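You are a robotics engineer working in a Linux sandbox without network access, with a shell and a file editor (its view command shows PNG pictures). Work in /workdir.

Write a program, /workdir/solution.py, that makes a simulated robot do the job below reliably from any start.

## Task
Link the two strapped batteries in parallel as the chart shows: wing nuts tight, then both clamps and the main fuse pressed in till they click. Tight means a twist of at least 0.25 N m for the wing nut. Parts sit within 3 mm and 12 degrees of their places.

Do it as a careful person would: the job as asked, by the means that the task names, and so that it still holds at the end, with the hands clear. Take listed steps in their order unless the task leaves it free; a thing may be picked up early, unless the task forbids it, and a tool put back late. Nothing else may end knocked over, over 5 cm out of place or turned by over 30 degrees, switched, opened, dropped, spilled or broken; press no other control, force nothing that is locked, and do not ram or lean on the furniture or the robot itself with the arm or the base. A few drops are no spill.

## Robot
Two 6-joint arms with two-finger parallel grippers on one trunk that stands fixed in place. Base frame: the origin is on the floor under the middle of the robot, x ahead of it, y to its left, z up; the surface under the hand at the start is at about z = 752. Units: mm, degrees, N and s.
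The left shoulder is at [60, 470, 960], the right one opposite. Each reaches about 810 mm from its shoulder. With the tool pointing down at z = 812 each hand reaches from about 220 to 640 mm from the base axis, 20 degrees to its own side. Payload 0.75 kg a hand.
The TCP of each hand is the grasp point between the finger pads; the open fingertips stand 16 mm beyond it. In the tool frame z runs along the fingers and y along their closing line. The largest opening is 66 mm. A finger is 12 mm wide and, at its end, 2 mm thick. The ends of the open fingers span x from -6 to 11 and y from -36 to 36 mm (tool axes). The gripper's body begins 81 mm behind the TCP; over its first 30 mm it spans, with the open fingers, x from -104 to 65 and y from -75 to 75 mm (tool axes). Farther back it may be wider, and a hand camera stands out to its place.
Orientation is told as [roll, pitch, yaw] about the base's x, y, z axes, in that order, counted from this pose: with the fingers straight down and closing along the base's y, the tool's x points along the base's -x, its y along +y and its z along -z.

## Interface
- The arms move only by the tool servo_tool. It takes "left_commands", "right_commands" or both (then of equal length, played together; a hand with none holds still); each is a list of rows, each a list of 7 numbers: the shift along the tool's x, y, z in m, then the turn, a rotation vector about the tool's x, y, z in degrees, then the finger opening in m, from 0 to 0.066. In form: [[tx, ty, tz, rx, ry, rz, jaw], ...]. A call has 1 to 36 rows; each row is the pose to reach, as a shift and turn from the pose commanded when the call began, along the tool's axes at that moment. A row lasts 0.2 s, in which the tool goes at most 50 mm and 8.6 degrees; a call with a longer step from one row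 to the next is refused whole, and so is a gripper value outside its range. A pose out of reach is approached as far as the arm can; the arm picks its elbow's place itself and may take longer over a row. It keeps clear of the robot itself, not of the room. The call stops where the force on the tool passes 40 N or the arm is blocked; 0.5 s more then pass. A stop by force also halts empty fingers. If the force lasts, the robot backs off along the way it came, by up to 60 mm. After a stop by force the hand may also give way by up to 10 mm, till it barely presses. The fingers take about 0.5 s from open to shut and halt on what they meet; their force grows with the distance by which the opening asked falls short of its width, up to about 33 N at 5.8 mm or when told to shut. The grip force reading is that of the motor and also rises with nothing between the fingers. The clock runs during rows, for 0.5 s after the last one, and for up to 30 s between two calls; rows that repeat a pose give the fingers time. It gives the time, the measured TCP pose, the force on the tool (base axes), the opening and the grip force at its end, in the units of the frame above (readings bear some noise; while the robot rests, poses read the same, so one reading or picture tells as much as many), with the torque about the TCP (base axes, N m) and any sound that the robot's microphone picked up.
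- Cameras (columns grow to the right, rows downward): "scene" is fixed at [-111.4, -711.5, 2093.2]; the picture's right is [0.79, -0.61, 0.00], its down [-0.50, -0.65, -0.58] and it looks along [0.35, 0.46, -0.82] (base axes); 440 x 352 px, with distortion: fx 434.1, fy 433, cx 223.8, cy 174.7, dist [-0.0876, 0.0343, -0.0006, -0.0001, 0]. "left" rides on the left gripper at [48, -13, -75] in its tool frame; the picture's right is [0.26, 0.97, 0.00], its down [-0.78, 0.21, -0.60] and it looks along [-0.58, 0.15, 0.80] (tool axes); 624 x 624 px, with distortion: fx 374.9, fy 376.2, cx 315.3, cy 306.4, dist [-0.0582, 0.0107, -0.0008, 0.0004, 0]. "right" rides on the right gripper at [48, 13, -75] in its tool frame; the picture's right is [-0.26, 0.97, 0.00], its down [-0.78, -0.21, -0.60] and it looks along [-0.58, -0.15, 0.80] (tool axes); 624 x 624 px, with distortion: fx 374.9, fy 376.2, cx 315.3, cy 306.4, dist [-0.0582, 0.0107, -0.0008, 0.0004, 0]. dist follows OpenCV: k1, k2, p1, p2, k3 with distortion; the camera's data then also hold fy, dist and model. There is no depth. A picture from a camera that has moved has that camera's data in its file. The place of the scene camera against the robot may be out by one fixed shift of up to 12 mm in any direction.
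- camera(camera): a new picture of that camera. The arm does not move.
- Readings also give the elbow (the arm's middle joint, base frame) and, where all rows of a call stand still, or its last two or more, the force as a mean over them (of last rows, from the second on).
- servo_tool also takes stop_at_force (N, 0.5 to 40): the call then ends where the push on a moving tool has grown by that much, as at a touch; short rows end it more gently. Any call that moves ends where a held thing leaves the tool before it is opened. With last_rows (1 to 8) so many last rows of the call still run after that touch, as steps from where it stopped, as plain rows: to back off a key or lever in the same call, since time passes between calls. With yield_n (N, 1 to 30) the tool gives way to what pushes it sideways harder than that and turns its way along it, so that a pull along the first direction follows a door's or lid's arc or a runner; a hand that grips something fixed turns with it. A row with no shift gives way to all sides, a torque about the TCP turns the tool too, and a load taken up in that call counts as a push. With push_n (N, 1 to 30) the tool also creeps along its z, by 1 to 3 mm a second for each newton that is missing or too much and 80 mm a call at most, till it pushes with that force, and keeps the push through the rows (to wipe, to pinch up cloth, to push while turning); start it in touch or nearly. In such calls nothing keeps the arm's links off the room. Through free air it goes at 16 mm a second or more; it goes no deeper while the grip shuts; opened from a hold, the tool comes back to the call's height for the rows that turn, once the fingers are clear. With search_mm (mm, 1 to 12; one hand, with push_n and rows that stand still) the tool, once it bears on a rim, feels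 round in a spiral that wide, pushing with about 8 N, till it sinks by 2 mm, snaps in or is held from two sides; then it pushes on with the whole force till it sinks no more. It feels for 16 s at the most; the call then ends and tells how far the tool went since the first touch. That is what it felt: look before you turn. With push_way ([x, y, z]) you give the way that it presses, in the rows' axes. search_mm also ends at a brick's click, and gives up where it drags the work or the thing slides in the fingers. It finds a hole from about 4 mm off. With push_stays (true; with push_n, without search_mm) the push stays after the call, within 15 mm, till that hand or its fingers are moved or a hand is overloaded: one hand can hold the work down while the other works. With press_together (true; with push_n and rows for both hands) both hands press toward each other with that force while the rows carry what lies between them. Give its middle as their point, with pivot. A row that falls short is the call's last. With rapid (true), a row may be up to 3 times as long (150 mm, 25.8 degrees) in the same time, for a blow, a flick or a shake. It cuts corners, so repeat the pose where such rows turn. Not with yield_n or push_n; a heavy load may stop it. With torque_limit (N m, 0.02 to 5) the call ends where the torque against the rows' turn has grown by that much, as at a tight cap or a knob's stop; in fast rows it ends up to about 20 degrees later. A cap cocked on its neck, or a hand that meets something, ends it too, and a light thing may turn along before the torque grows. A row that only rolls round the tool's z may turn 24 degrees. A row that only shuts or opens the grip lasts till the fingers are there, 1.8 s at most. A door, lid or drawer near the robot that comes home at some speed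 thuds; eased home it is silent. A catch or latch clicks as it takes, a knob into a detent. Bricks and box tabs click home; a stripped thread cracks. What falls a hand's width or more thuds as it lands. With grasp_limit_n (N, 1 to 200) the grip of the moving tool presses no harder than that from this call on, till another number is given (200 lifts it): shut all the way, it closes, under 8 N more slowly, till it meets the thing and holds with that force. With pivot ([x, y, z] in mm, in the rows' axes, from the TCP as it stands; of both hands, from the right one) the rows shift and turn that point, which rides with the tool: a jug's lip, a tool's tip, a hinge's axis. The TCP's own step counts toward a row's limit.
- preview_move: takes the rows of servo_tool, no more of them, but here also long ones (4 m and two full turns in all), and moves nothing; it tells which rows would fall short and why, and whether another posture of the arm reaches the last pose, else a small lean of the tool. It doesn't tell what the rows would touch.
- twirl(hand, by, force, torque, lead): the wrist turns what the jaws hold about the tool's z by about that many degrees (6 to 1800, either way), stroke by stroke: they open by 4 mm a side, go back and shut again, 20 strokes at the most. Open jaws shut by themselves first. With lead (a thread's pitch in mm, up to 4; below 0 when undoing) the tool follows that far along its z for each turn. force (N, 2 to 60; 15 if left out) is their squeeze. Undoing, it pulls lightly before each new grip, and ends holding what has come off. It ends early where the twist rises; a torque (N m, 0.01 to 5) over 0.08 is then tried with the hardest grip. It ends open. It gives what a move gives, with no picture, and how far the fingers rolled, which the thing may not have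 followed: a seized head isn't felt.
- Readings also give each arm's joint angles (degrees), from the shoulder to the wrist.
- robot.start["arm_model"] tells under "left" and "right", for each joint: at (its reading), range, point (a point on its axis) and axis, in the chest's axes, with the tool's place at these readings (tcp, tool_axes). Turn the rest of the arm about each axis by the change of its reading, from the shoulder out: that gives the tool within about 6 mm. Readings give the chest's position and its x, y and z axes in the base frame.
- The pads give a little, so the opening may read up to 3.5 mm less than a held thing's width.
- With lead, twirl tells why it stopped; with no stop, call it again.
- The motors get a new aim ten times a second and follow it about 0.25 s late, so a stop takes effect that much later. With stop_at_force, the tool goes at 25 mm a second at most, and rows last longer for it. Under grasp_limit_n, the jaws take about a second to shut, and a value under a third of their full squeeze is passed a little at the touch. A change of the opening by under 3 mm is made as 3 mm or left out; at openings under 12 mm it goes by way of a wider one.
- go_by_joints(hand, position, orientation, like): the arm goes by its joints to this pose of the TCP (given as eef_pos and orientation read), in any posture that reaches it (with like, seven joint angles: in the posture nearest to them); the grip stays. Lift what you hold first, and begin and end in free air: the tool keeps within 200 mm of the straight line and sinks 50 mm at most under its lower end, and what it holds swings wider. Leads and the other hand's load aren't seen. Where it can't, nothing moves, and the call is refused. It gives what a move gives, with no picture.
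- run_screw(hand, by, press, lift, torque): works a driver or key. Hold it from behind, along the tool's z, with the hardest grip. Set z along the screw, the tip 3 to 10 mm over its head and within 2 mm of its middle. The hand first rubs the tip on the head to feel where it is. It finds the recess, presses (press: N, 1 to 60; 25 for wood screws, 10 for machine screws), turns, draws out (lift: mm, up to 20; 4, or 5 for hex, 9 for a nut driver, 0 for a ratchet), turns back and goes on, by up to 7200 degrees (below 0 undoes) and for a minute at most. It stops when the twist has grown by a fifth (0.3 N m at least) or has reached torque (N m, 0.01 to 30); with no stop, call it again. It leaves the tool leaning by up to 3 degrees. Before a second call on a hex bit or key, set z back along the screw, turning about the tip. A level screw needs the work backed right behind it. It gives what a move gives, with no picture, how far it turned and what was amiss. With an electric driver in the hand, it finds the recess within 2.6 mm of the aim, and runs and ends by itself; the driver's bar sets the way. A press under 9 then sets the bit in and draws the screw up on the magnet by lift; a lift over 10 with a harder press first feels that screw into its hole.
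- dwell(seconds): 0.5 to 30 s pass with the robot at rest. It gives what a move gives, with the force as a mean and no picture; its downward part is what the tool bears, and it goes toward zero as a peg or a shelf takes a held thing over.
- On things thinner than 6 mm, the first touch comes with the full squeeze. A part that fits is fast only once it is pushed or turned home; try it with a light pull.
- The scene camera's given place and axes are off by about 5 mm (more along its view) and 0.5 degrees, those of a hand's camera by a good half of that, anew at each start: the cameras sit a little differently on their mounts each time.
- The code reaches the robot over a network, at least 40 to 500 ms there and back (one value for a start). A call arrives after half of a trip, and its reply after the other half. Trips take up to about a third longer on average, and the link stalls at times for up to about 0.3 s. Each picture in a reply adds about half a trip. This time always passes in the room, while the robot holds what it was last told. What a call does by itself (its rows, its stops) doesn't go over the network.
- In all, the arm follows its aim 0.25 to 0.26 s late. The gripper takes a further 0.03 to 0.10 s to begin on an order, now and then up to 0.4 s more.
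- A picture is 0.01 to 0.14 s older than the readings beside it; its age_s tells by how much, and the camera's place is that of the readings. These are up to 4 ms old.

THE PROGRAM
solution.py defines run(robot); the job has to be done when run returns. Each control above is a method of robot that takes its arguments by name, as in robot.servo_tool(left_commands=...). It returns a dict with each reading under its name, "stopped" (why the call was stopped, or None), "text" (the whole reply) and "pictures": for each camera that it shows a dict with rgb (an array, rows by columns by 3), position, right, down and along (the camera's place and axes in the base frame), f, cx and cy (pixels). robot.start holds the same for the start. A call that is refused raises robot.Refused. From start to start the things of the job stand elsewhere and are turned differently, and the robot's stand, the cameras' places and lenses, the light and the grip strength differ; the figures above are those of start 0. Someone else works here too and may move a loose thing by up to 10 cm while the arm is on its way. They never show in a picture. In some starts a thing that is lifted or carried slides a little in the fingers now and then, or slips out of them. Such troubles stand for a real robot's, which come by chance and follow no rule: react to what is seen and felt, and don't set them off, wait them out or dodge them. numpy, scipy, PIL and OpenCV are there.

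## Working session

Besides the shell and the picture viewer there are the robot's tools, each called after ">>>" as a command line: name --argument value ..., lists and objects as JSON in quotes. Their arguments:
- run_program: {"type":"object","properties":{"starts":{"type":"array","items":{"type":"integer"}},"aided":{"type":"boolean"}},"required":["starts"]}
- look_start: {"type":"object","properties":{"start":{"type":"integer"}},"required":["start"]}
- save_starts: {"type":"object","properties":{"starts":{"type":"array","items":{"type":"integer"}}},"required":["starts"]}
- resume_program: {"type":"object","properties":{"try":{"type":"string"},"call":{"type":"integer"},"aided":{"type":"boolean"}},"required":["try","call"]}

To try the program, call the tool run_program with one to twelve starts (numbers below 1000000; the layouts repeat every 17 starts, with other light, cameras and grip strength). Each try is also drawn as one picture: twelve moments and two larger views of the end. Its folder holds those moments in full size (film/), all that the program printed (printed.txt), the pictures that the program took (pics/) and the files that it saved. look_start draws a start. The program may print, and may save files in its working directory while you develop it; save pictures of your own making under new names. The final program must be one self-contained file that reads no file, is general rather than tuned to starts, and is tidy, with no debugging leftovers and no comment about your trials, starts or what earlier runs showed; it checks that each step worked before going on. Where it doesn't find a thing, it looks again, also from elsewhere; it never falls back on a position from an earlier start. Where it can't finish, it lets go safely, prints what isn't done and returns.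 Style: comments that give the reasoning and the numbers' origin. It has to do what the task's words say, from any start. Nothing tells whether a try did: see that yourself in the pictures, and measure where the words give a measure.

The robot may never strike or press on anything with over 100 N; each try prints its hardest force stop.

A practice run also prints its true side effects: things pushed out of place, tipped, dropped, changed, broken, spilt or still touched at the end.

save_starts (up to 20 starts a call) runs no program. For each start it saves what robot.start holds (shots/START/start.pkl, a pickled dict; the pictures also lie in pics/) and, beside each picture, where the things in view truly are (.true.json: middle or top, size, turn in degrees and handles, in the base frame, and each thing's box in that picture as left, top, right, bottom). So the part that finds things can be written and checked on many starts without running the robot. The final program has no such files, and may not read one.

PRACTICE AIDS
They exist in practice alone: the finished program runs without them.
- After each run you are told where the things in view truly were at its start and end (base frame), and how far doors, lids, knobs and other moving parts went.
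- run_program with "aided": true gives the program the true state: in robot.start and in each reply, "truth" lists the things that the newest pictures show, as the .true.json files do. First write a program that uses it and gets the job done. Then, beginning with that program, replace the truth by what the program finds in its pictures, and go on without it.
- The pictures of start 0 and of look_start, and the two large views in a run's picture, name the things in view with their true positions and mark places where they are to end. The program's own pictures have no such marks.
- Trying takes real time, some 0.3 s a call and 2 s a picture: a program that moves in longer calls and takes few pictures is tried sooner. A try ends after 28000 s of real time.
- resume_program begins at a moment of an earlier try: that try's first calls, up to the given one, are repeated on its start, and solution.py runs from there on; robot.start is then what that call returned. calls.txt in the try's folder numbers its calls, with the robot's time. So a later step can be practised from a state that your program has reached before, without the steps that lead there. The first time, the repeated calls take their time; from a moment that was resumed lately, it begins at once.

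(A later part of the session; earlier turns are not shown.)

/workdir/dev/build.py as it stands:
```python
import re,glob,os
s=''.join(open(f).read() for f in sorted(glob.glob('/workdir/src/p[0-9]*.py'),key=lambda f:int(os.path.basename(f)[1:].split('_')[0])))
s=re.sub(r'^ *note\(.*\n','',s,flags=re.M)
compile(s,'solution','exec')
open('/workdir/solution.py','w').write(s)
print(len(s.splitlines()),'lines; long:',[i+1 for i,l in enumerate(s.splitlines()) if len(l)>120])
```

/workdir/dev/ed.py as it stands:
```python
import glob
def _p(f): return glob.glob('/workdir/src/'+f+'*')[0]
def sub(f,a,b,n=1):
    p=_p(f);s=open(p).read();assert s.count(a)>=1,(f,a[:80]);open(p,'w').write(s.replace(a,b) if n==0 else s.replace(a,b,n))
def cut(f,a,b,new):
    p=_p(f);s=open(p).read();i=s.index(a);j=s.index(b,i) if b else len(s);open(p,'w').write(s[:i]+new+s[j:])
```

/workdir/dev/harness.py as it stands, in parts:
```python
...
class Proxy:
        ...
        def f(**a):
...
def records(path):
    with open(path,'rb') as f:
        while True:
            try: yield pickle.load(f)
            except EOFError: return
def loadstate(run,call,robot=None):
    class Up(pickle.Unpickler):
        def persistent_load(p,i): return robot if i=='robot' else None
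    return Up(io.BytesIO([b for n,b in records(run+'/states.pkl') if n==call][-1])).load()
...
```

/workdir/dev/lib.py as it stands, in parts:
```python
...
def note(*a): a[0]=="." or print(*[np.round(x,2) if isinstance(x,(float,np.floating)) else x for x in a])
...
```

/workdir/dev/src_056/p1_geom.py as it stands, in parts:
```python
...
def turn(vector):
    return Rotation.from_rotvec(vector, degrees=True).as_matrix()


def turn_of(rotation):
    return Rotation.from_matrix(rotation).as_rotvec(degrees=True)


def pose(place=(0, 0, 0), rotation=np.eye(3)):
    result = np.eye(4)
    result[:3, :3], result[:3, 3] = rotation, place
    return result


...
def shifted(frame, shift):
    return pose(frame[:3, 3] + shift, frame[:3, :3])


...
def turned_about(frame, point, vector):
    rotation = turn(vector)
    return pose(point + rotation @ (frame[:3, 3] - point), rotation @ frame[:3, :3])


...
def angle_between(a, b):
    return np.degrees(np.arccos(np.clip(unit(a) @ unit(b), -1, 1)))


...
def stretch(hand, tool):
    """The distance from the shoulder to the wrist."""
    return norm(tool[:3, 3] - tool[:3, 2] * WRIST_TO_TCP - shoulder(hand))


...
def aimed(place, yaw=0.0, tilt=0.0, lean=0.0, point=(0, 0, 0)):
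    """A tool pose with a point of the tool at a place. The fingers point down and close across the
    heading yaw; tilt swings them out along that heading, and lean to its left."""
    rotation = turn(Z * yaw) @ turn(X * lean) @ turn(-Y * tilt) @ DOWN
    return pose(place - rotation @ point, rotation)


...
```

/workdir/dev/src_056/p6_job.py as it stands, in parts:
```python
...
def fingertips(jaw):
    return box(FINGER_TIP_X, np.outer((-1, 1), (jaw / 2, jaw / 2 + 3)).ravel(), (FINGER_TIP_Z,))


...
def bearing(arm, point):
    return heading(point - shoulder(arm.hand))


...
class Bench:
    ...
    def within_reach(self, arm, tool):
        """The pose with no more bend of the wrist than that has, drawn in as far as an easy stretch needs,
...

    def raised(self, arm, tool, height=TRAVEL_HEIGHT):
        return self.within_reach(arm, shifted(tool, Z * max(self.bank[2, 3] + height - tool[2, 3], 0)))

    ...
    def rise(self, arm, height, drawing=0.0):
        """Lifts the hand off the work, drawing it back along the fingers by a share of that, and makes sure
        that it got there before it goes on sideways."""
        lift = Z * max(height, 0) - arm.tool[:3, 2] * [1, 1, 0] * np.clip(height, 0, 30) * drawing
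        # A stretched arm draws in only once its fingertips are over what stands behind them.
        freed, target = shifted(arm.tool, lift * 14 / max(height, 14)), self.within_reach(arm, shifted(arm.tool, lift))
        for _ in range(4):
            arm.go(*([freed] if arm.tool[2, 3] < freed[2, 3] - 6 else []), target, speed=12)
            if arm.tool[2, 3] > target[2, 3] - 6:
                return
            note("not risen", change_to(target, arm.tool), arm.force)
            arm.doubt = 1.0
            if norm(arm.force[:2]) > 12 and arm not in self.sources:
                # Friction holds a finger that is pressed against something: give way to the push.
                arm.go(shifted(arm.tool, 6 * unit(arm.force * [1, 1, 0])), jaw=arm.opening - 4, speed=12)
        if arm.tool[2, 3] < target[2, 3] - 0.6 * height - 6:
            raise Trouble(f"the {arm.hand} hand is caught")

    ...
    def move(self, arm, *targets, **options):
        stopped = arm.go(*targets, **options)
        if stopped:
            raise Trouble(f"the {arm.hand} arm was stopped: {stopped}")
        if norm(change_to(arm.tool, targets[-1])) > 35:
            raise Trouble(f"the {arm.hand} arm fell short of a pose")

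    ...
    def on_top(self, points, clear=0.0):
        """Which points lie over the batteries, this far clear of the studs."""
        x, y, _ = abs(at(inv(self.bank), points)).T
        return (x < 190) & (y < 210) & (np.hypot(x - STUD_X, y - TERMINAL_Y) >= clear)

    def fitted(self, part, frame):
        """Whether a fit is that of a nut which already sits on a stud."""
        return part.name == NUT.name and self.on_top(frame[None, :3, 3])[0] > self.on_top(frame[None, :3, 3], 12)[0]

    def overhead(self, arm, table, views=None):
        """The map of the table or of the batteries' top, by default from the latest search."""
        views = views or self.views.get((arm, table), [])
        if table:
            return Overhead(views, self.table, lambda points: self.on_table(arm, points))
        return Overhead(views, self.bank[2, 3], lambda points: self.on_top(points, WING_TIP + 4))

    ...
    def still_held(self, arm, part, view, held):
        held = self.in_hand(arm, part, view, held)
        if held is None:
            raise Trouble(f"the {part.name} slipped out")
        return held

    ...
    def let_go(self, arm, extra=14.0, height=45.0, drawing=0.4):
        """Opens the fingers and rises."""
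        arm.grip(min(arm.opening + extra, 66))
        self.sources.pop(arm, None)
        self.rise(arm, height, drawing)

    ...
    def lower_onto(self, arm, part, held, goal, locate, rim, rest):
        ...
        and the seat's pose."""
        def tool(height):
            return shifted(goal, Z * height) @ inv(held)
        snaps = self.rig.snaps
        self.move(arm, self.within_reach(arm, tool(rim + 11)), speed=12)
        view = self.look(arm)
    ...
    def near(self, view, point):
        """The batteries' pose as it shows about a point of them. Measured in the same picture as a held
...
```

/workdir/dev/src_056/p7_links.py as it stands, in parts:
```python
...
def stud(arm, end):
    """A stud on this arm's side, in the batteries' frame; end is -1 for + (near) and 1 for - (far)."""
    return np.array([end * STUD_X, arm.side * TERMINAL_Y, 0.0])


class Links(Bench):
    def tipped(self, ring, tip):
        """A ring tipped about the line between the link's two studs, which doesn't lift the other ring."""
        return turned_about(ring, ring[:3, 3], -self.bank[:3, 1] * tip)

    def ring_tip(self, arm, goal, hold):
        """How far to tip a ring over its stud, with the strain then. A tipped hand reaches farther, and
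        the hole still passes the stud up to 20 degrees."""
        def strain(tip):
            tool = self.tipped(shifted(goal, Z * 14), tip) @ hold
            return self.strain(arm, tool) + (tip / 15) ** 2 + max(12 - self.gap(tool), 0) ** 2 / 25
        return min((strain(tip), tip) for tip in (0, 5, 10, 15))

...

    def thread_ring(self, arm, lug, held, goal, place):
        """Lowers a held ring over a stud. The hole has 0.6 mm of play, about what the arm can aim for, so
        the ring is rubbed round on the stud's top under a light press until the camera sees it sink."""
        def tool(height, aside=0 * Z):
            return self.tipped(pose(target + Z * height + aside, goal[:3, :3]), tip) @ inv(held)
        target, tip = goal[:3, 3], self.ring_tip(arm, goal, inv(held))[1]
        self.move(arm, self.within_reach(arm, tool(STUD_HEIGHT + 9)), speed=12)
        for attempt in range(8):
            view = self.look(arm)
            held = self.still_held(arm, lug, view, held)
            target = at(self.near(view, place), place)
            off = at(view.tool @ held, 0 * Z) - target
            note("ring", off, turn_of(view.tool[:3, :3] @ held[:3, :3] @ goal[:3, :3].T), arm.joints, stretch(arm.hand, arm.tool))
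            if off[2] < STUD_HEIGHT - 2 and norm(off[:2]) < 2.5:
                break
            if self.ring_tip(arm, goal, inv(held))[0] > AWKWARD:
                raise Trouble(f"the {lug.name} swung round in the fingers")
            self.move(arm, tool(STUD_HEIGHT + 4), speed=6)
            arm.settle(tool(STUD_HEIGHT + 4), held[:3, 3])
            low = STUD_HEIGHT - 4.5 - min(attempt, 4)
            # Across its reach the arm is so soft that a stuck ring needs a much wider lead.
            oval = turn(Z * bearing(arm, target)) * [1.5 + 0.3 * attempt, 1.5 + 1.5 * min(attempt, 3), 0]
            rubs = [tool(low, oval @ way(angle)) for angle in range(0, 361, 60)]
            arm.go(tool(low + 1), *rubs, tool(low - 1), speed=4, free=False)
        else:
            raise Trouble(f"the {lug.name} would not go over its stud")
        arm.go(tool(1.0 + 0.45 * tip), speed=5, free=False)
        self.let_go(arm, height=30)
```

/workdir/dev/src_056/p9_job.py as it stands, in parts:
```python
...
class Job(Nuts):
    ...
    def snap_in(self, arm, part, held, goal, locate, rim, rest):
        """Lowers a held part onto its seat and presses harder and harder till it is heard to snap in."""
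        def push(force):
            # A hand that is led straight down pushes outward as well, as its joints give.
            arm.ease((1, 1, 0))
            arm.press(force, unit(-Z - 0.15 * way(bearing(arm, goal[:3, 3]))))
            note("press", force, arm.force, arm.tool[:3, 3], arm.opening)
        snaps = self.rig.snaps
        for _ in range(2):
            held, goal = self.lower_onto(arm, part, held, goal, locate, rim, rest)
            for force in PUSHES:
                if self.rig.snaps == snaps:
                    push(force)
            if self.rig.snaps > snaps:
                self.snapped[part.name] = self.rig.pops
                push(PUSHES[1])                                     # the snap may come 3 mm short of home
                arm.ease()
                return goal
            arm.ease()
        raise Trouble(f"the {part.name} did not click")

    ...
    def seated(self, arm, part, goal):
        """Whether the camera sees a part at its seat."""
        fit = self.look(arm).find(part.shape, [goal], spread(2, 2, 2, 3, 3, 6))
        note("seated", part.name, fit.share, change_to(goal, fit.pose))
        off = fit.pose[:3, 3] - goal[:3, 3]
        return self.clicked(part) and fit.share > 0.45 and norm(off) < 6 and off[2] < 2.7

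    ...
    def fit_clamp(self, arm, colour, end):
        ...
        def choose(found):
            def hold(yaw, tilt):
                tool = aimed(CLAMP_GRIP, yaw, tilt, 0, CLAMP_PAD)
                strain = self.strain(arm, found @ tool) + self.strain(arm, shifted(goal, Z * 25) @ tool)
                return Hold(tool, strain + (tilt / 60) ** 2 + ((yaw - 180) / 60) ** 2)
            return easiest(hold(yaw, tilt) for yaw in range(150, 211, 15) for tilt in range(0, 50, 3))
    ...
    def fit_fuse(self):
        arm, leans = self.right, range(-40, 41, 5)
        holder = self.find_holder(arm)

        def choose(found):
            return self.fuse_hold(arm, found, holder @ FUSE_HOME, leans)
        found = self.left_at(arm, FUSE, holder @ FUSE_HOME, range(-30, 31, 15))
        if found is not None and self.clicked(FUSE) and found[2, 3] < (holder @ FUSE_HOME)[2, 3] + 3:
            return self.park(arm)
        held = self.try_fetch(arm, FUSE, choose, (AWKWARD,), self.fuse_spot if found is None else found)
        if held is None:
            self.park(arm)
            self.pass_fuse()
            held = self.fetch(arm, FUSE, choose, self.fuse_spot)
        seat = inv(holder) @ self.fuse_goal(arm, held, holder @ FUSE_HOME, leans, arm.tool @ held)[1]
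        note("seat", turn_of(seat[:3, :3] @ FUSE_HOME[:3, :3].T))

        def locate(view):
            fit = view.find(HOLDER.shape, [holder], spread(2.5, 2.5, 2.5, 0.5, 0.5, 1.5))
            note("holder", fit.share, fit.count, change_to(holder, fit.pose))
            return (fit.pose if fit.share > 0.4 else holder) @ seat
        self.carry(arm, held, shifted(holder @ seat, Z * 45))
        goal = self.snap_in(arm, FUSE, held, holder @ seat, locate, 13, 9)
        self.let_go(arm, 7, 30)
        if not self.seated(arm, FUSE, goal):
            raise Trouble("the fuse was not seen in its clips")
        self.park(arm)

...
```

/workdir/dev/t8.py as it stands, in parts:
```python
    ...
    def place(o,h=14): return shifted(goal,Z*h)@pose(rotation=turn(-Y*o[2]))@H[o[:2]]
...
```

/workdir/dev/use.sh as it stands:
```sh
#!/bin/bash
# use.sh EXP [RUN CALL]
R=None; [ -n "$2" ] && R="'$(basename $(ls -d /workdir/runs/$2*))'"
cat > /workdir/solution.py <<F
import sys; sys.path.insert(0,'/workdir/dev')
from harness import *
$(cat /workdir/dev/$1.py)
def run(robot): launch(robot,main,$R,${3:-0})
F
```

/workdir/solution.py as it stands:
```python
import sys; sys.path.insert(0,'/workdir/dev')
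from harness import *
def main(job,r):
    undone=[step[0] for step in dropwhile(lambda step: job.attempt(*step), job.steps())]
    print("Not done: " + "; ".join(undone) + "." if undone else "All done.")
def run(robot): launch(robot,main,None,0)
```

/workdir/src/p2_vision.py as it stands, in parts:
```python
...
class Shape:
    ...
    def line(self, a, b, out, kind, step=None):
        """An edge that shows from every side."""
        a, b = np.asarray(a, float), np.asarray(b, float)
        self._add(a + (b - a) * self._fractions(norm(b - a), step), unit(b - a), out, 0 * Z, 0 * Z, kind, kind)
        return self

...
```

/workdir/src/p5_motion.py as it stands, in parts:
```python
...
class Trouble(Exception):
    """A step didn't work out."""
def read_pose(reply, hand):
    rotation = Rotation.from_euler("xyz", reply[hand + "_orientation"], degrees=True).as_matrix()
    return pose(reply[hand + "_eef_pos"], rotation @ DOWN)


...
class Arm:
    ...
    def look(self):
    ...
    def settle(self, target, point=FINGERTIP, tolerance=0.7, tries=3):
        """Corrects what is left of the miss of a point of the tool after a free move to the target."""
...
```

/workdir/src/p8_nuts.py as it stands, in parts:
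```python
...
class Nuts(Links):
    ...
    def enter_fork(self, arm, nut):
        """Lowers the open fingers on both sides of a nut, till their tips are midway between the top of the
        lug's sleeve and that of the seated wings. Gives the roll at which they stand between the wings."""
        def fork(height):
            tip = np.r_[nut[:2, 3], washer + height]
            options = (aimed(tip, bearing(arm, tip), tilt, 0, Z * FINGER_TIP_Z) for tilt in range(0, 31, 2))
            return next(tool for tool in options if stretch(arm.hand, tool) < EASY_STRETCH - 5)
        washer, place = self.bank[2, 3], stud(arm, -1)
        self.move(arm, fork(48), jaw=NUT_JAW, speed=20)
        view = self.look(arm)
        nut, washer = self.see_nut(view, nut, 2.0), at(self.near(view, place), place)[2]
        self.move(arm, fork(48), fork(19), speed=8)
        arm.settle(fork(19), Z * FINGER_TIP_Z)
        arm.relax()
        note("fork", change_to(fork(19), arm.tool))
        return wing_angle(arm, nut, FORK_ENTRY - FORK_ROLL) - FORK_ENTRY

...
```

```bash
cd /workdir/dev && cat > t76.py <<'E'
from harness import *
for run in sorted(sum([glob.glob(f'/workdir/runs/{a}*') for a in sys.argv[1:]],[])):
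    O=open(run+'/out.txt').readlines()
    L=[l for l in O if '] seated fuse' in l];W=[l for l in O if '] lowered fuse' in l]
    if not L: continue
    R={n:(name,a,r) for n,name,a,r in records(run+'/log2.pkl')}
    n=int(L[-1][1:].split()[0]);m=int(W[-1][1:].split()[0])
    tz=lambda n:[t['centre'] for t in R[n][2]['truth'] if t['name']=='main fuse'][0]
    T0=read_pose(R[m-1][2],'right');c=at(T0,FUSE_PAD)[2]-tz(m)[2]
    s=''
    for i in range(m+1,n):
        name,a,r=R[i]
        if name=='servo_tool': s+=' %s%.1f(%.0f)%s'%('P' if 'push_n' in a else 'o' if r['right_gripper_width']>R[m-1][2]['right_gripper_width']+3 else '',at(read_pose(r,'right'),FUSE_PAD)[2]-c-779,r['right_contact_force'][2],'*' if 'snap' in r['text'] else '')
    print(run[-3:],tz(m)[2]-779,s,'=>',tz(n)[2]-779)
E
python t76.py 055_start20[0-5] 055_start209 057_start22[0-2] | cut -c1-330; grep -n "CLIP_FLOOR\|FUSE_RADIUS =" ../src/p3* | head -5; sed -n '/def holder/,/^HOLDER/p' ../src/p3*
```

```text
200 7.0  5.7(11) P-0.4(14)* -0.3(10) -0.3(9) -0.2(3) -0.4(6) -0.1(-0) -0.1(-0) o-0.2(1) o21.3(-3) o28.9(-2) => 0.0
201 7.0  6.0(11) P0.9(16) 0.5(15)* P-0.3(24) -0.1(17) -0.1(14) 0.2(10) 0.2(8) 0.3(6) 0.3(6) o-0.5(1) o14.8(-3) o26.8(-3) => 0.0
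202 7.0  5.8(9) P1.4(17) 1.3(16)* P0.8(25) 0.3(21) -0.1(19) -0.2(14) -0.3(12) -0.3(10) -0.2(9) o2.3(0) o17.4(-4) o32.0(-2) => 0.0
203 7.0  6.0(11) P-0.1(18)* -0.1(12) 0.1(6) 0.2(5) 0.3(2) 0.3(3) o-0.1(1) o20.1(-2) o28.5(-2) => 3.0
204 7.0  P1.8(15) -0.0(15)* P-0.8(25) -0.7(17) -0.5(10) -0.4(7) -0.3(3) -0.3(4) -0.3(3) o-1.6(2) o14.8(-1) o30.0(-2) => 0.0
205 7.0  6.6(11) P0.4(14)* 0.4(9) 0.4(6) 0.4(5) 0.5(3) 0.5(1) 0.5(2) o-0.7(0) o16.4(-1) o28.1(-3) => 1.0
209 7.0  5.9(11) P0.4(13)* 0.3(8) 0.3(6) 0.3(7) 0.4(2) 0.4(3) 0.4(3) o-0.5(2) o16.4(-2) o29.1(-1) => 1.0
220 7.0  6.0(12) P-0.1(16)* -0.2(16) -0.2(17) P-0.5(24) -0.3(16) -0.1(11) 0.0(8) 0.2(5) 0.3(2) 0.3(2) o-1.5(1) o20.4(-2) o25.0(-2) => 1.0
221 7.0  5.7(13) 5.5(12) P-0.4(17)* -0.6(16) P-1.0(24) -1.1(15) -1.0(10) -0.9(6) -0.8(5) -0.7(3) -0.8(2) o-0.7(-0) o13.6(-2) o27.5(-2) => 0.0
222 7.0  6.4(12) 6.4(12) P0.2(17)* 0.1(16) P-0.8(25) -1.0(19) -0.7(10) -0.6(6) -0.5(3) -0.5(4) -0.5(4) o-2.2(4) o12.5(-3) o26.5(-1) => 0.0
110:HOLDER_HEIGHT, CLIP_FLOOR, CLIP_TOP, CLIP_Y = 22.0, 3.0, 19.5, (18.25, 29.45)
123:        shape.block(box((-11.65, 11.65), ys, (0, CLIP_FLOOR)), HIDDEN, HIDDEN)
def holder_shape():
    shape = Shape(2.0).block(box((-29.7, 29.7), (-50.1, 50.1), (-HOLDER_HEIGHT - 1, 0)), DARK, HIDDEN, step=5)
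    for end in (1, -1):
        ys = end * np.array(CLIP_Y)
        shape.rim((21, end * 42.5, 1.7), Z, 3.9, LIGHT, wall=0, step=1.5)
        for side in (1, -1):
            leaf = ((11.65, 0), (13.7, 0), (14.1, CLIP_TOP), (12.5, CLIP_TOP))
            shape.block([(side * x, y, z) for x, z in leaf for y in ys], RED, HIDDEN,
                        keep=lambda points: (abs(points[:, 0]) > 13) | (points[:, 2] > 10))
        shape.block(box((-7.15, 7.15), (end * 30.6, end * 32.7), (0, 16)), RED, HIDDEN)
        shape.block(box((-11.65, 11.65), ys, (0, CLIP_FLOOR)), HIDDEN, HIDDEN)
    return shape


def circle(radius, height, angles=range(0, 360, 30)):
    return [radius * way(angle) + Z * height for angle in angles]


# What the search needs to know of a part: its colour, points of it that show this colour, points
# beside it that don't, its pose when it lies on the level z = 0, and the turn that leaves it alike.
# The fingers read its width when they hold it, and open wider by the play to take it.
Part = namedtuple("Part", "name shape colour inside outside rest period width play")

BATTERIES = battery_shape()
BATTERY_BODY = Shape().block(box((-165, 165), (-186, 186), (-TABLE_BELOW_WASHERS, -4)), HIDDEN, HIDDEN)
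NUT = Part("wing nut", nut_shape(), DARK, [(0, 0, 10)], circle(23, 5, range(0, 360, 10)), pose(), 180, 37, 11)
FUSE = Part("fuse", fuse_shape(), YELLOW, [(0, 0, 0), (12, 0, 0), (-12, 0, 0)],
            [(26, 0, 4), (-26, 0, 4)], pose(Z * FUSE_RADIUS), 180, 21.5, 14)
HOLDER = Part("fuse holder", holder_shape(), DARK, [(0, 42, 0), (0, -42, 0), (-20, 0, 0)],
```

```bash
cd /workdir && cp -r src dev/src_057 && python - <<'E'
import sys; sys.path.insert(0,'dev')
from ed import *
sub('p8','fork(19)','fork(17.5)',0)
sub('p8','''        """Lowers the open fingers on both sides of a nut, till their tips are midway between the top of the
        lug's sleeve and that of the seated wings. Gives the roll at which they stand between the wings."""''','''        """Lowers the open fingers on both sides of a nut, till their tips are 5 mm over the lug's sleeve and 8 mm
        under the top of the seated wings. Gives the roll at which they stand between the wings."""''')
cut('p7','    def thread_ring',None,'''    def thread_ring(self, arm, lug, held, goal, place):
        """Lowers a held ring over a stud. The hole has 0.6 mm of play, about what the arm can aim for, so
        the ring is rubbed round on the stud's top under a light press until the camera sees it sink.
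        Askew on that top it may lie 2.5 mm lower, so it has to be seen well below that."""
        def tool(height, aside=0 * Z):
            return self.tipped(pose(target + Z * height + aside, goal[:3, :3]), tip) @ inv(held)
        target, tip, lowered = goal[:3, 3], self.ring_tip(arm, goal, inv(held))[1], False
        # Of a tipped ring the rim comes down first; over the near studs a fingertip does.
        lowest = 1.0 + tip * (0.2 if place[0] > 0 else 0.45)
        self.move(arm, self.within_reach(arm, tool(STUD_HEIGHT + 9)), speed=12)
        for attempt in range(11):
            view = self.look(arm)
            held = self.still_held(arm, lug, view, held)
            target = at(self.near(view, place), place)
            off = at(view.tool @ held, 0 * Z) - target
            note("ring", off, turn_of(view.tool[:3, :3] @ held[:3, :3] @ goal[:3, :3].T), arm.joints, stretch(arm.hand, arm.tool))
            if off[2] < STUD_HEIGHT - 4.5 and norm(off[:2]) < 4.5:
                arm.go(tool(lowest), speed=5, free=False)
                return self.let_go(arm, height=30)
            lowered = not lowered and off[2] < STUD_HEIGHT - 1.7 and norm(off[:2]) < 2.7
            if lowered:
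                arm.go(tool(lowest), speed=5, free=False)
                continue
            if self.ring_tip(arm, goal, inv(held))[0] > AWKWARD:
                raise Trouble(f"the {lug.name} swung round in the fingers")
            self.move(arm, tool(STUD_HEIGHT + 4), speed=6)
            arm.settle(tool(STUD_HEIGHT + 4), held[:3, 3])
            low = STUD_HEIGHT - 4.5 - min(attempt, 4)
            # Across its reach the arm is so soft that a stuck ring needs a much wider lead.
            oval = turn(Z * bearing(arm, target)) * [1.5 + 0.3 * attempt, 1.5 + 1.5 * min(attempt, 3), 0]
            rubs = [tool(low, oval @ way(angle)) for angle in range(0, 361, 60)]
            arm.go(tool(low + 1), *rubs, tool(low - 1), speed=4, free=False)
        raise Trouble(f"the {lug.name} would not go over its stud")
''')
cut('p6','    def fitted(','    def overhead(','''    def fitted(self, part, frame):
        """Whether a fit is that of something already on a stud: a nut, or the red link taken for the black."""
        point = frame[None, :3, 3]
        on_stud = self.on_top(point)[0] and not self.on_top(point, 12)[0]
        return on_stud and (part.name == NUT.name or part is LUGS[DARK] and at(inv(self.bank), point)[0, 0] < 0)

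''')
sub('p6','''    def raised(self, arm, tool''','''    def leaned(self, arm, tool, point, most=EASY_STRETCH):
        """A pose tipped outward about a point till the arm's stretch is within a limit; by 14 degrees and up
        to a tilt of 45 at most."""
        for _ in range(7):
            if stretch(arm.hand, tool) > most and angle_between(tool[:3, 2], -Z) < 43:
                tool = turned_about(tool, point, 2 * way(bearing(arm, point) - 90))
        return tool

    def raised(self, arm, tool''')
sub('p6','''        # A stretched arm draws in only once its fingertips are over what stands behind them.
        freed, target = shifted(arm.tool, lift * 14 / max(height, 14)), self.within_reach(arm, shifted(arm.tool, lift))
''','''        # A stretched arm leans the hand, and draws in only once the fingertips are over what stands behind them.
        freed, target = (self.leaned(arm, tool, at(tool, FINGERTIP))
                         for tool in (shifted(arm.tool, lift * 14 / max(height, 14)), shifted(arm.tool, lift)))
        target = self.within_reach(arm, target)
''')
sub('p6','''        def tool(height):
            return shifted(goal, Z * height) @ inv(held)
        snaps''','''        def tool(height):
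            # A cable may have swung the part round between the pads, so that it can't be held quite level.
            return self.leaned(arm, shifted(goal, Z * height) @ inv(held), goal[:3, 3] + Z * height, FULL_REACH - 8)
        snaps''')
sub('p9','''                tool = aimed(CLAMP_GRIP, yaw, tilt, 0, CLAMP_PAD)
                strain = self.strain(arm, found @ tool) + self.strain(arm, shifted(goal, Z * 25) @ tool)
                return''','''                # The cable's pull swings the clamp between the pads, which takes some 12 degrees off the tilt.
                tool, swung = (aimed(CLAMP_GRIP, yaw, angle, 0, CLAMP_PAD) for angle in (tilt, tilt - 12))
                strain = self.strain(arm, found @ tool) + max(self.strain(arm, shifted(goal, Z * 25) @ one)
                                                              for one in (tool, swung))
                return''')
sub('p9','''                push(PUSHES[1])                                     # the snap may come 3 mm short of home
''','''                push(PUSHES[1])                                     # the snap may come a little short of home
''')
sub('p9','''        self.let_go(arm, 7, 30)
''','''        # A finger that brushes the fuse on its way up would roll it out of the clips, so they open as wide as
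        # the holder's top allows, and leave along their own line.
        top = goal[2, 3] - FUSE_HOME[2, 3]
        self.let_go(arm, next((extra for extra in range(28, 8, -2) if at(
            arm.tool, fingertips(arm.opening + extra))[:, 2].min() > top + 2), 8), 30, 1.0)
''')
E
python dev/build.py && python dev/lint.py; grep -n "on_dark" src/p3* ; sed -n '/^def on_dark/,/^$/p' src/p3*; cd dev; python - <<'E'
from harness import *
# dry check of leaned, clamp holds and fuse opening on saved states
for run in sorted(glob.glob('/workdir/runs/057_start*'))[:11]:
    O=open(run+'/out.txt').readlines();R={n:(name,a,r) for n,name,a,r in records(run+'/log2.pkl')}
    n=int([l for l in O if '] seated fuse' in l][-1][1:].split()[0]);k=n-1
    while R[k][2].get('right_gripper_width',0)>R[n-1][2]['right_gripper_width']-3: k-=1
    job=loadstate(run,k);arm=job.right;top=job.table+HOLDER_HEIGHT
    s='%s lean %.0f extra %s'%(run[-3:],np.degrees(np.arcsin(arm.tool[2,1])),next((extra for extra in range(28, 8, -2) if at(arm.tool, fingertips(arm.opening + extra))[:, 2].min() > top + 2), 8))
    n=int([l for l in O if '] lowered black' in l][-1][1:].split()[0]);job=loadstate(run,n-1);arm=job.left
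    t=shifted(arm.tool,Z*25);u=job.leaned(arm,t,at(t,FINGERTIP))
    print(s,'| clamp rise',round(stretch('left',t)),round(stretch('left',u)),round(angle_between(t[:3,2],-Z)),round(angle_between(u[:3,2],-Z)))
E
```

```text
2416 lines; long: []
unused def run
undefined set()
169:def on_dark(part):
def on_dark(part):
    return part._replace(**ON_DARK.get(part.name, {}))
212 lean -25 extra 14 | clamp rise 592 578 5 5
213 lean -11 extra 28 | clamp rise 597 576 9 6
214 lean -24 extra 8 | clamp rise 580 573 4 6
215 lean -16 extra 18 | clamp rise 588 573 32 36
216 lean -21 extra 28 | clamp rise 606 577 13 20
217 lean -21 extra 8 | clamp rise 601 579 14 19
218 lean -25 extra 10 | clamp rise 588 573 4 7
219 lean -41 extra 8 | clamp rise 595 573 22 27
220 lean -6 extra 28 | clamp rise 603 574 7 14
221 lean -11 extra 28 | clamp rise 574 574 5 5
222 lean -21 extra 10 | clamp rise 610 573 9 18
```

```bash
cd /workdir && python - <<'E'
import sys; sys.path.insert(0,'dev')
from ed import *
cut('p9','        top = goal[2, 3] - FUSE_HOME','        if not self.seated(arm, FUSE','''        top = (arm.tool @ held)[2, 3] - FUSE_HOME[2, 3]
        extras = [extra for extra in range(8, 29, 2) if at(arm.tool, fingertips(arm.opening + extra))[:, 2].min() > top]
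        self.let_go(arm, max(extras, default=8), 30, 1.0)
''')
E
python dev/build.py && python dev/lint.py; dev/use.sh all
```

```text
2416 lines; long: []
unused def run
undefined set()
```

>>> run_program --starts '[203,208,216,218,220,222,223,224,225,226,227,228]' --aided true

```text
start 203: the program ran to its end; ended at 1624 s after 1165 calls; force stops 0; side effects: none; picture: runs/058_start203/film.png
truly, at the start (base frame, mm): red ring lug middle [290.0, -340.0, 746.0], turned -120.0 degrees; red ring lug middle [284.0, -503.0, 746.0], turned 115.0 degrees; black ring lug middle [337.0, 461.0, 746.0], turned -77.0 degrees; black ring lug middle [294.0, 304.0, 746.0], turned 47.0 degrees; wing nut middle [379.0, -304.0, 751.0], turned -31.0 degrees; wing nut middle [295.0, -418.0, 751.0], turned 30.0 degrees; red push-on clamp middle [621.0, -500.0, 752.0], turned 180.0 degrees; wing nut middle [428.0, 278.0, 751.0], turned -14.0 degrees; wing nut middle [397.0, 334.0, 751.0], turned -5.0 degrees; black push-on clamp middle [553.0, 475.0, 752.0], turned -4.0 degrees; main fuse middle [588.0, 402.0, 759.0], turned 28.0 degrees; black link middle [340.0, 375.0, 745.0]
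truly, at the end (base frame, mm): red ring lug middle [276.0, 52.0, 929.0], turned -117.0 degrees; red ring lug middle [276.0, -112.0, 929.0], turned 117.0 degrees; black ring lug middle [565.0, 51.0, 929.0], turned -62.0 degrees; black ring lug middle [565.0, -112.0, 929.0], turned 62.0 degrees; wing nut middle [285.0, -130.0, 937.0], turned 112.0 degrees; wing nut middle [555.0, -130.0, 937.0], turned 101.0 degrees; red push-on clamp middle [345.0, -144.0, 935.0], turned -89.0 degrees; wing nut middle [285.0, 70.0, 937.0], turned 178.0 degrees; wing nut middle [555.0, 70.0, 937.0], turned 8.0 degrees; black push-on clamp middle [495.0, 84.0, 935.0], turned -91.0 degrees; main fuse middle [625.0, -344.0, 779.0], turned 90.0 degrees; red link middle [251.0, -30.0, 928.0]; red feed middle [423.0, -299.0, 821.0]; black feed middle [488.0, 231.0, 839.0]; black link middle [591.0, -31.0, 928.0]

start 208: the program ran to its end; ended at 1498 s after 1078 calls; force stops 0; side effects: none; picture: runs/058_start208/film.png
truly, at the start (base frame, mm): red ring lug middle [371.0, -254.0, 746.0], turned -123.0 degrees; red ring lug middle [357.0, -417.0, 746.0], turned 113.0 degrees; black ring lug middle [352.0, 489.0, 746.0], turned -61.0 degrees; black ring lug middle [354.0, 325.0, 746.0], turned 63.0 degrees; wing nut middle [471.0, -232.0, 751.0], turned -17.0 degrees; wing nut middle [532.0, -206.0, 751.0], turned 19.0 degrees; red push-on clamp middle [708.0, -446.0, 752.0], turned -174.0 degrees; black push-on clamp middle [702.0, 568.0, 752.0], turned 5.0 degrees; main fuse middle [626.0, 444.0, 759.0], turned 3.0 degrees
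truly, at the end (base frame, mm): red ring lug middle [376.0, -12.0, 929.0], turned 117.0 degrees; black ring lug middle [664.0, 152.0, 929.0], turned -63.0 degrees; black ring lug middle [664.0, -12.0, 929.0], turned 63.0 degrees; wing nut middle [385.0, -30.0, 937.0], turned 109.0 degrees; wing nut middle [655.0, -30.0, 937.0], turned -83.0 degrees; red push-on clamp middle [445.0, -44.0, 935.0], turned -90.0 degrees; wing nut middle [655.0, 170.0, 937.0], turned -138.0 degrees; black push-on clamp middle [595.0, 184.0, 935.0], turned -90.0 degrees; main fuse middle [725.0, -244.0, 779.0], turned -90.0 degrees; red link middle [351.0, 70.0, 928.0]; red feed middle [517.0, -197.0, 817.0]; black feed middle [596.0, 340.0, 842.0]; black link middle [689.0, 70.0, 928.0]

start 216: the program ran to its end; ended at 1469 s after 980 calls; force stops 0; side effects: none; picture: runs/058_start216/film.png
truly, at the start (base frame, mm): red ring lug middle [298.0, -245.0, 746.0], turned -109.0 degrees; red ring lug middle [324.0, -406.0, 746.0], turned 127.0 degrees; black ring lug middle [324.0, 440.0, 746.0], turned -58.0 degrees; black ring lug middle [336.0, 277.0, 746.0], turned 66.0 degrees; wing nut middle [529.0, -317.0, 751.0], turned 6.0 degrees; wing nut middle [490.0, -239.0, 751.0], turned -19.0 degrees; red push-on clamp middle [677.0, -481.0, 752.0], turned -175.0 degrees; wing nut middle [433.0, 329.0, 751.0], turned 26.0 degrees; wing nut middle [533.0, 439.0, 751.0], turned -20.0 degrees; black push-on clamp middle [616.0, 487.0, 752.0], turned -2.0 degrees; main fuse middle [564.0, 285.0, 759.0], turned 5.0 degrees; black link middle [356.0, 360.0, 745.0]; red link middle [286.0, -330.0, 745.0]; fuse rest middle [564.0, 283.0, 746.0], turned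 5.0 degrees
truly, at the end (base frame, mm): red ring lug middle [326.0, 102.0, 929.0], turned -117.0 degrees; red ring lug middle [327.0, -62.0, 929.0], turned 117.0 degrees; black ring lug middle [614.0, 102.0, 929.0], turned -63.0 degrees; black ring lug middle [614.0, -62.0, 929.0], turned 62.0 degrees; wing nut middle [605.0, -80.0, 937.0], turned -76.0 degrees; wing nut middle [335.0, -80.0, 937.0], turned -78.0 degrees; red push-on clamp middle [395.0, -94.0, 935.0], turned -89.0 degrees; wing nut middle [335.0, 120.0, 937.0], turned -171.0 degrees; wing nut middle [605.0, 120.0, 937.0], turned 15.0 degrees; black push-on clamp middle [545.0, 134.0, 935.0], turned -91.0 degrees; main fuse middle [675.0, -294.0, 779.0], turned 90.0 degrees; red link middle [301.0, 20.0, 928.0]; red feed middle [470.0, -248.0, 817.0]; black feed middle [541.0, 281.0, 840.0]; black link middle [640.0, 20.0, 928.0]; fuse rest middle [565.0, 283.0, 746.0], turned 5.0 degrees

start 218: the program ran to its end; ended at 1772 s after 1133 calls; force stops 0; side effects: none; picture: runs/058_start218/film.png
truly, at the start (base frame, mm): red ring lug middle [332.0, -189.0, 746.0], turned -106.0 degrees; red ring lug middle [366.0, -349.0, 746.0], turned 130.0 degrees; black ring lug middle [311.0, 579.0, 746.0], turned -52.0 degrees; black ring lug middle [340.0, 418.0, 746.0], turned 72.0 degrees; wing nut middle [389.0, -151.0, 751.0], turned 22.0 degrees; wing nut middle [450.0, -172.0, 751.0], turned 13.0 degrees; red push-on clamp middle [686.0, -364.0, 752.0], turned 174.0 degrees; wing nut middle [480.0, 425.0, 751.0], turned 22.0 degrees; wing nut middle [423.0, 476.0, 751.0], turned -5.0 degrees; black push-on clamp middle [606.0, 629.0, 752.0], turned -6.0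 degrees; black link middle [351.0, 503.0, 745.0]
truly, at the end (base frame, mm): red ring lug middle [327.0, 38.0, 929.0], turned 117.0 degrees; black ring lug middle [614.0, 202.0, 929.0], turned -62.0 degrees; black ring lug middle [614.0, 38.0, 929.0], turned 62.0 degrees; wing nut middle [605.0, 20.0, 937.0], turned -68.0 degrees; wing nut middle [335.0, 20.0, 937.0], turned -51.0 degrees; red push-on clamp middle [395.0, 6.0, 935.0], turned -90.0 degrees; wing nut middle [605.0, 220.0, 937.0], turned 40.0 degrees; wing nut middle [335.0, 220.0, 937.0], turned -161.0 degrees; black push-on clamp middle [545.0, 234.0, 935.0], turned -90.0 degrees; main fuse middle [675.0, -194.0, 780.0], turned -90.0 degrees; red link middle [301.0, 120.0, 928.0]; red feed middle [474.0, -152.0, 823.0]; black feed middle [537.0, 382.0, 839.0]; black link middle [639.0, 120.0, 928.0]

start 220: the program ran to its end; ended at 1620 s after 998 calls; force stops 0; side effects: none; picture: runs/058_start220/film.png
truly, at the start (base frame, mm): red ring lug middle [290.0, -340.0, 746.0], turned -120.0 degrees; red ring lug middle [284.0, -503.0, 746.0], turned 115.0 degrees; black ring lug middle [337.0, 461.0, 746.0], turned -77.0 degrees; black ring lug middle [294.0, 304.0, 746.0], turned 47.0 degrees; wing nut middle [379.0, -304.0, 751.0], turned -31.0 degrees; wing nut middle [295.0, -418.0, 751.0], turned 30.0 degrees; red push-on clamp middle [621.0, -500.0, 752.0], turned 180.0 degrees; wing nut middle [428.0, 278.0, 751.0], turned -14.0 degrees; wing nut middle [397.0, 334.0, 751.0], turned -5.0 degrees; black push-on clamp middle [553.0, 475.0, 752.0], turned -4.0 degrees; main fuse middle [588.0, 402.0, 759.0], turned 28.0 degrees; black link middle [340.0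, 375.0, 745.0]
truly, at the end (base frame, mm): red ring lug middle [276.0, 52.0, 929.0], turned -117.0 degrees; red ring lug middle [277.0, -112.0, 929.0], turned 117.0 degrees; black ring lug middle [564.0, 51.0, 929.0], turned -62.0 degrees; black ring lug middle [564.0, -112.0, 929.0], turned 62.0 degrees; wing nut middle [285.0, -130.0, 937.0], turned 118.0 degrees; wing nut middle [555.0, -130.0, 937.0], turned 99.0 degrees; red push-on clamp middle [345.0, -144.0, 935.0], turned -89.0 degrees; wing nut middle [285.0, 70.0, 937.0], turned 177.0 degrees; wing nut middle [555.0, 70.0, 937.0], turned 25.0 degrees; black push-on clamp middle [495.0, 84.0, 935.0], turned -91.0 degrees; main fuse middle [625.0, -344.0, 779.0], turned 90.0 degrees; red link middle [251.0, -30.0, 928.0]; red feed middle [424.0, -300.0, 823.0]; black feed middle [488.0, 231.0, 839.0]; black link middle [590.0, -31.0, 928.0]

start 222: the program ran to its end; ended at 1312 s after 902 calls; force stops 0; side effects: none; picture: runs/058_start222/film.png
truly, at the start (base frame, mm): red ring lug middle [307.0, -295.0, 746.0], turned -101.0 degrees; red ring lug middle [355.0, -451.0, 746.0], turned 135.0 degrees; black ring lug middle [295.0, 517.0, 746.0], turned -57.0 degrees; black ring lug middle [308.0, 354.0, 746.0], turned 67.0 degrees; wing nut middle [542.0, -240.0, 751.0], turned 9.0 degrees; wing nut middle [415.0, -371.0, 751.0], turned 12.0 degrees; red push-on clamp middle [643.0, -512.0, 752.0], turned -173.0 degrees; wing nut middle [437.0, 287.0, 751.0], turned -30.0 degrees; wing nut middle [450.0, 444.0, 751.0], turned -20.0 degrees; black push-on clamp middle [637.0, 517.0, 752.0], turned 5.0 degrees; main fuse middle [636.0, 436.0, 759.0], turned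 1.0 degrees; black link middle [327.0, 438.0, 745.0]
truly, at the end (base frame, mm): red ring lug middle [327.0, -62.0, 929.0], turned 117.0 degrees; black ring lug middle [614.0, 102.0, 929.0], turned -63.0 degrees; black ring lug middle [614.0, -62.0, 929.0], turned 62.0 degrees; wing nut middle [335.0, -80.0, 937.0], turned -64.0 degrees; wing nut middle [605.0, -80.0, 937.0], turned -77.0 degrees; red push-on clamp middle [395.0, -94.0, 935.0], turned -90.0 degrees; wing nut middle [605.0, 120.0, 937.0], turned -163.0 degrees; black push-on clamp middle [545.0, 134.0, 935.0], turned -91.0 degrees; main fuse middle [675.0, -294.0, 779.0], turned -90.0 degrees; red link middle [301.0, 20.0, 928.0]; red feed middle [465.0, -244.0, 815.0]; black feed middle [544.0, 288.0, 841.0]; black link middle [639.0, 20.0, 928.0]

start 223: the program ran to its end; ended at 2098 s after 1229 calls; force stops 0; side effects: none; picture: runs/058_start223/film.png
truly, at the start (base frame, mm): red ring lug middle [364.0, -407.0, 746.0], turned -104.0 degrees; red ring lug middle [404.0, -566.0, 746.0], turned 132.0 degrees; black ring lug middle [324.0, 412.0, 746.0], turned -53.0 degrees; black ring lug middle [350.0, 251.0, 746.0], turned 71.0 degrees; wing nut middle [431.0, -415.0, 751.0], turned 30.0 degrees; wing nut middle [289.0, -345.0, 751.0], turned 38.0 degrees; red push-on clamp middle [634.0, -577.0, 752.0], turned -180.0 degrees; wing nut middle [482.0, 190.0, 751.0], turned -2.0 degrees; wing nut middle [409.0, 189.0, 751.0], turned -13.0 degrees; black push-on clamp middle [620.0, 457.0, 752.0], turned -8.0 degrees; main fuse middle [568.0, 318.0, 759.0], turned -5.0 degrees; black link middle [362.0, 336.0, 745.0]
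truly, at the end (base frame, mm): red ring lug middle [326.0, 2.0, 929.0], turned -117.0 degrees; red ring lug middle [327.0, -162.0, 929.0], turned 117.0 degrees; black ring lug middle [614.0, 2.0, 929.0], turned -63.0 degrees; black ring lug middle [614.0, -162.0, 929.0], turned 62.0 degrees; wing nut middle [335.0, -180.0, 937.0], turned -78.0 degrees; wing nut middle [605.0, -180.0, 937.0], turned -85.0 degrees; red push-on clamp middle [395.0, -194.0, 935.0], turned -90.0 degrees; wing nut middle [335.0, 20.0, 937.0], turned -174.0 degrees; black push-on clamp middle [545.0, 34.0, 935.0], turned -91.0 degrees; main fuse middle [675.0, -394.0, 779.0], turned -90.0 degrees; red link middle [301.0, -80.0, 928.0]; red feed middle [468.0, -344.0, 818.0]; black feed middle [538.0, 187.0, 841.0]; black link middle [639.0, -80.0, 928.0]

start 224: the program ran to its end; ended at 1448 s after 1045 calls; force stops 0; side effects: none; picture: runs/058_start224/film.png
truly, at the start (base frame, mm): red ring lug middle [303.0, -359.0, 746.0], turned -119.0 degrees; red ring lug middle [299.0, -522.0, 746.0], turned 116.0 degrees; black ring lug middle [354.0, 440.0, 746.0], turned -64.0 degrees; black ring lug middle [349.0, 277.0, 746.0], turned 60.0 degrees; wing nut middle [435.0, -404.0, 751.0], turned -18.0 degrees; wing nut middle [482.0, -343.0, 751.0], turned 18.0 degrees; red push-on clamp middle [674.0, -619.0, 752.0], turned -176.0 degrees; wing nut middle [402.0, 182.0, 751.0], turned -1.0 degrees; wing nut middle [317.0, 214.0, 751.0], turned 18.0 degrees; main fuse middle [608.0, 357.0, 759.0], turned 4.0 degrees; red link middle [275.0, -440.0, 745.0]
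truly, at the end (base frame, mm): red ring lug middle [327.0, -162.0, 929.0], turned 117.0 degrees; black ring lug middle [614.0, 2.0, 929.0], turned -62.0 degrees; black ring lug middle [614.0, -162.0, 929.0], turned 62.0 degrees; wing nut middle [335.0, -180.0, 937.0], turned 109.0 degrees; wing nut middle [605.0, -180.0, 937.0], turned -135.0 degrees; red push-on clamp middle [395.0, -194.0, 935.0], turned -89.0 degrees; wing nut middle [605.0, 20.0, 937.0], turned 33.0 degrees; black push-on clamp middle [544.0, 34.0, 935.0], turned -87.0 degrees; main fuse middle [675.0, -395.0, 779.0], turned -90.0 degrees; red link middle [301.0, -80.0, 928.0]; red feed middle [467.0, -348.0, 817.0]; black feed middle [542.0, 189.0, 841.0]; black link middle [639.0, -80.0, 928.0]

start 225: the program ran to its end; ended at 1546 s after 1004 calls; force stops 0; side effects: none; picture: runs/058_start225/film.png
truly, at the start (base frame, mm): red ring lug middle [371.0, -254.0, 746.0], turned -123.0 degrees; red ring lug middle [357.0, -417.0, 746.0], turned 113.0 degrees; black ring lug middle [352.0, 489.0, 746.0], turned -61.0 degrees; black ring lug middle [354.0, 325.0, 746.0], turned 63.0 degrees; wing nut middle [471.0, -232.0, 751.0], turned -17.0 degrees; wing nut middle [532.0, -206.0, 751.0], turned 19.0 degrees; red push-on clamp middle [708.0, -446.0, 752.0], turned -174.0 degrees; wing nut middle [462.0, 331.0, 751.0], turned 15.0 degrees; wing nut middle [433.0, 444.0, 751.0], turned -8.0 degrees; black push-on clamp middle [702.0, 568.0, 752.0], turned 5.0 degrees; main fuse middle [626.0, 444.0, 759.0], turned 3.0 degrees; red link middle [338.0, -333.0, 745.0]; black link middle [379.0, 407.0, 745.0]
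truly, at the end (base frame, mm): red ring lug middle [377.0, -12.0, 929.0], turned 117.0 degrees; black ring lug middle [664.0, 152.0, 929.0], turned -63.0 degrees; black ring lug middle [664.0, -12.0, 929.0], turned 63.0 degrees; wing nut middle [385.0, -30.0, 937.0], turned 79.0 degrees; wing nut middle [655.0, -30.0, 937.0], turned -73.0 degrees; red push-on clamp middle [445.0, -44.0, 935.0], turned -89.0 degrees; wing nut middle [655.0, 170.0, 937.0], turned 7.0 degrees; black push-on clamp middle [595.0, 184.0, 935.0], turned -90.0 degrees; main fuse middle [725.0, -244.0, 779.0], turned -90.0 degrees; red link middle [351.0, 70.0, 928.0]; red feed middle [517.0, -195.0, 815.0]; black feed middle [596.0, 340.0, 841.0]; black link middle [689.0, 70.0, 928.0]

start 226: the program ran to its end; ended at 1357 s after 919 calls; force stops 0; side effects: none; picture: runs/058_start226/film.png
truly, at the start (base frame, mm): red ring lug middle [274.0, -265.0, 746.0], turned -111.0 degrees; red ring lug middle [293.0, -427.0, 746.0], turned 125.0 degrees; black ring lug middle [296.0, 502.0, 746.0], turned -71.0 degrees; black ring lug middle [272.0, 341.0, 746.0], turned 53.0 degrees; wing nut middle [396.0, -261.0, 751.0], turned 7.0 degrees; wing nut middle [449.0, -179.0, 751.0], turned -19.0 degrees; red push-on clamp middle [601.0, -466.0, 752.0], turned -178.0 degrees; wing nut middle [343.0, 395.0, 751.0], turned 19.0 degrees; wing nut middle [381.0, 432.0, 751.0], turned 0.0 degrees; black push-on clamp middle [583.0, 578.0, 752.0], turned 1.0 degrees; main fuse middle [584.0, 501.0, 759.0], turned -2.0 degrees; black link middle [309.0, 418.0, 745.0]; red link middle [258.0, -349.0, 745.0]
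truly, at the end (base frame, mm): red ring lug middle [276.0, -12.0, 929.0], turned 117.0 degrees; black ring lug middle [564.0, 152.0, 929.0], turned -62.0 degrees; black ring lug middle [564.0, -12.0, 929.0], turned 62.0 degrees; wing nut middle [555.0, -30.0, 937.0], turned -71.0 degrees; wing nut middle [285.0, -30.0, 937.0], turned -71.0 degrees; red push-on clamp middle [345.0, -44.0, 935.0], turned -89.0 degrees; wing nut middle [555.0, 170.0, 937.0], turned 26.0 degrees; black push-on clamp middle [495.0, 184.0, 935.0], turned -90.0 degrees; main fuse middle [625.0, -244.0, 779.0], turned -90.0 degrees; red link middle [251.0, 70.0, 928.0]; red feed middle [417.0, -196.0, 816.0]; black feed middle [492.0, 338.0, 840.0]; black link middle [589.0, 70.0, 928.0]

start 227: the program ran to its end; ended at 1604 s after 1024 calls; force stops 0; side effects: none; picture: runs/058_start227/film.png
truly, at the start (base frame, mm): red ring lug middle [298.0, -217.0, 746.0], turned -125.0 degrees; red ring lug middle [277.0, -379.0, 746.0], turned 111.0 degrees; black ring lug middle [313.0, 536.0, 746.0], turned -81.0 degrees; black ring lug middle [260.0, 381.0, 746.0], turned 43.0 degrees; wing nut middle [478.0, -213.0, 751.0], turned 28.0 degrees; wing nut middle [377.0, -204.0, 751.0], turned 51.0 degrees; red push-on clamp middle [653.0, -460.0, 752.0], turned 173.0 degrees; wing nut middle [352.0, 398.0, 751.0], turned -22.0 degrees; wing nut middle [495.0, 429.0, 751.0], turned 25.0 degrees; black push-on clamp middle [585.0, 598.0, 752.0], turned -8.0 degrees; main fuse middle [575.0, 496.0, 759.0], turned 11.0 degrees; black link middle [311.0, 450.0, 745.0]; red link middle [262.0, -295.0, 745.0]; black feed middle [493.0, 489.0, 745.0]
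truly, at the end (base frame, mm): red ring lug middle [276.0, 152.0, 929.0], turned -117.0 degrees; red ring lug middle [276.0, -12.0, 929.0], turned 117.0 degrees; black ring lug middle [564.0, 152.0, 929.0], turned -63.0 degrees; black ring lug middle [564.0, -12.0, 929.0], turned 62.0 degrees; wing nut middle [285.0, -30.0, 937.0], turned 119.0 degrees; wing nut middle [555.0, -30.0, 937.0], turned -74.0 degrees; red push-on clamp middle [345.0, -44.0, 935.0], turned -89.0 degrees; wing nut middle [555.0, 170.0, 937.0], turned -161.0 degrees; wing nut middle [285.0, 170.0, 937.0], turned -171.0 degrees; black push-on clamp middle [495.0, 184.0, 935.0], turned -91.0 degrees; main fuse middle [625.0, -244.0, 779.0], turned 90.0 degrees; red link middle [251.0, 70.0, 928.0]; red feed middle [424.0, -204.0, 821.0]; black feed middle [493.0, 342.0, 842.0]; black link middle [589.0, 70.0, 928.0]

start 228: the program ran to its end; ended at 1456 s after 980 calls; force stops 0; side effects: none; picture: runs/058_start228/film.png
truly, at the start (base frame, mm): red ring lug middle [271.0, -277.0, 746.0], turned -107.0 degrees; red ring lug middle [302.0, -438.0, 746.0], turned 129.0 degrees; black ring lug middle [258.0, 510.0, 746.0], turned -53.0 degrees; black ring lug middle [282.0, 349.0, 746.0], turned 71.0 degrees; wing nut middle [353.0, -237.0, 751.0], turned -18.0 degrees; wing nut middle [341.0, -288.0, 751.0], turned -15.0 degrees; red push-on clamp middle [620.0, -440.0, 752.0], turned 178.0 degrees; wing nut middle [340.0, 327.0, 751.0], turned -13.0 degrees; wing nut middle [486.0, 455.0, 751.0], turned 15.0 degrees; black push-on clamp middle [621.0, 562.0, 752.0], turned 1.0 degrees; main fuse middle [566.0, 501.0, 759.0], turned 3.0 degrees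; black link middle [296.0, 433.0, 745.0]
truly, at the end (base frame, mm): red ring lug middle [276.0, -12.0, 929.0], turned 118.0 degrees; black ring lug middle [564.0, 152.0, 929.0], turned -63.0 degrees; black ring lug middle [564.0, -12.0, 929.0], turned 62.0 degrees; wing nut middle [285.0, -30.0, 937.0], turned -63.0 degrees; wing nut middle [555.0, -30.0, 937.0], turned 113.0 degrees; red push-on clamp middle [345.0, -44.0, 935.0], turned -90.0 degrees; wing nut middle [555.0, 170.0, 937.0], turned -143.0 degrees; black push-on clamp middle [495.0, 184.0, 935.0], turned -90.0 degrees; main fuse middle [625.0, -244.0, 779.0], turned -90.0 degrees; red link middle [251.0, 70.0, 928.0]; red feed middle [420.0, -199.0, 818.0]; black feed middle [498.0, 342.0, 842.0]; black link middle [589.0, 70.0, 928.0]
```

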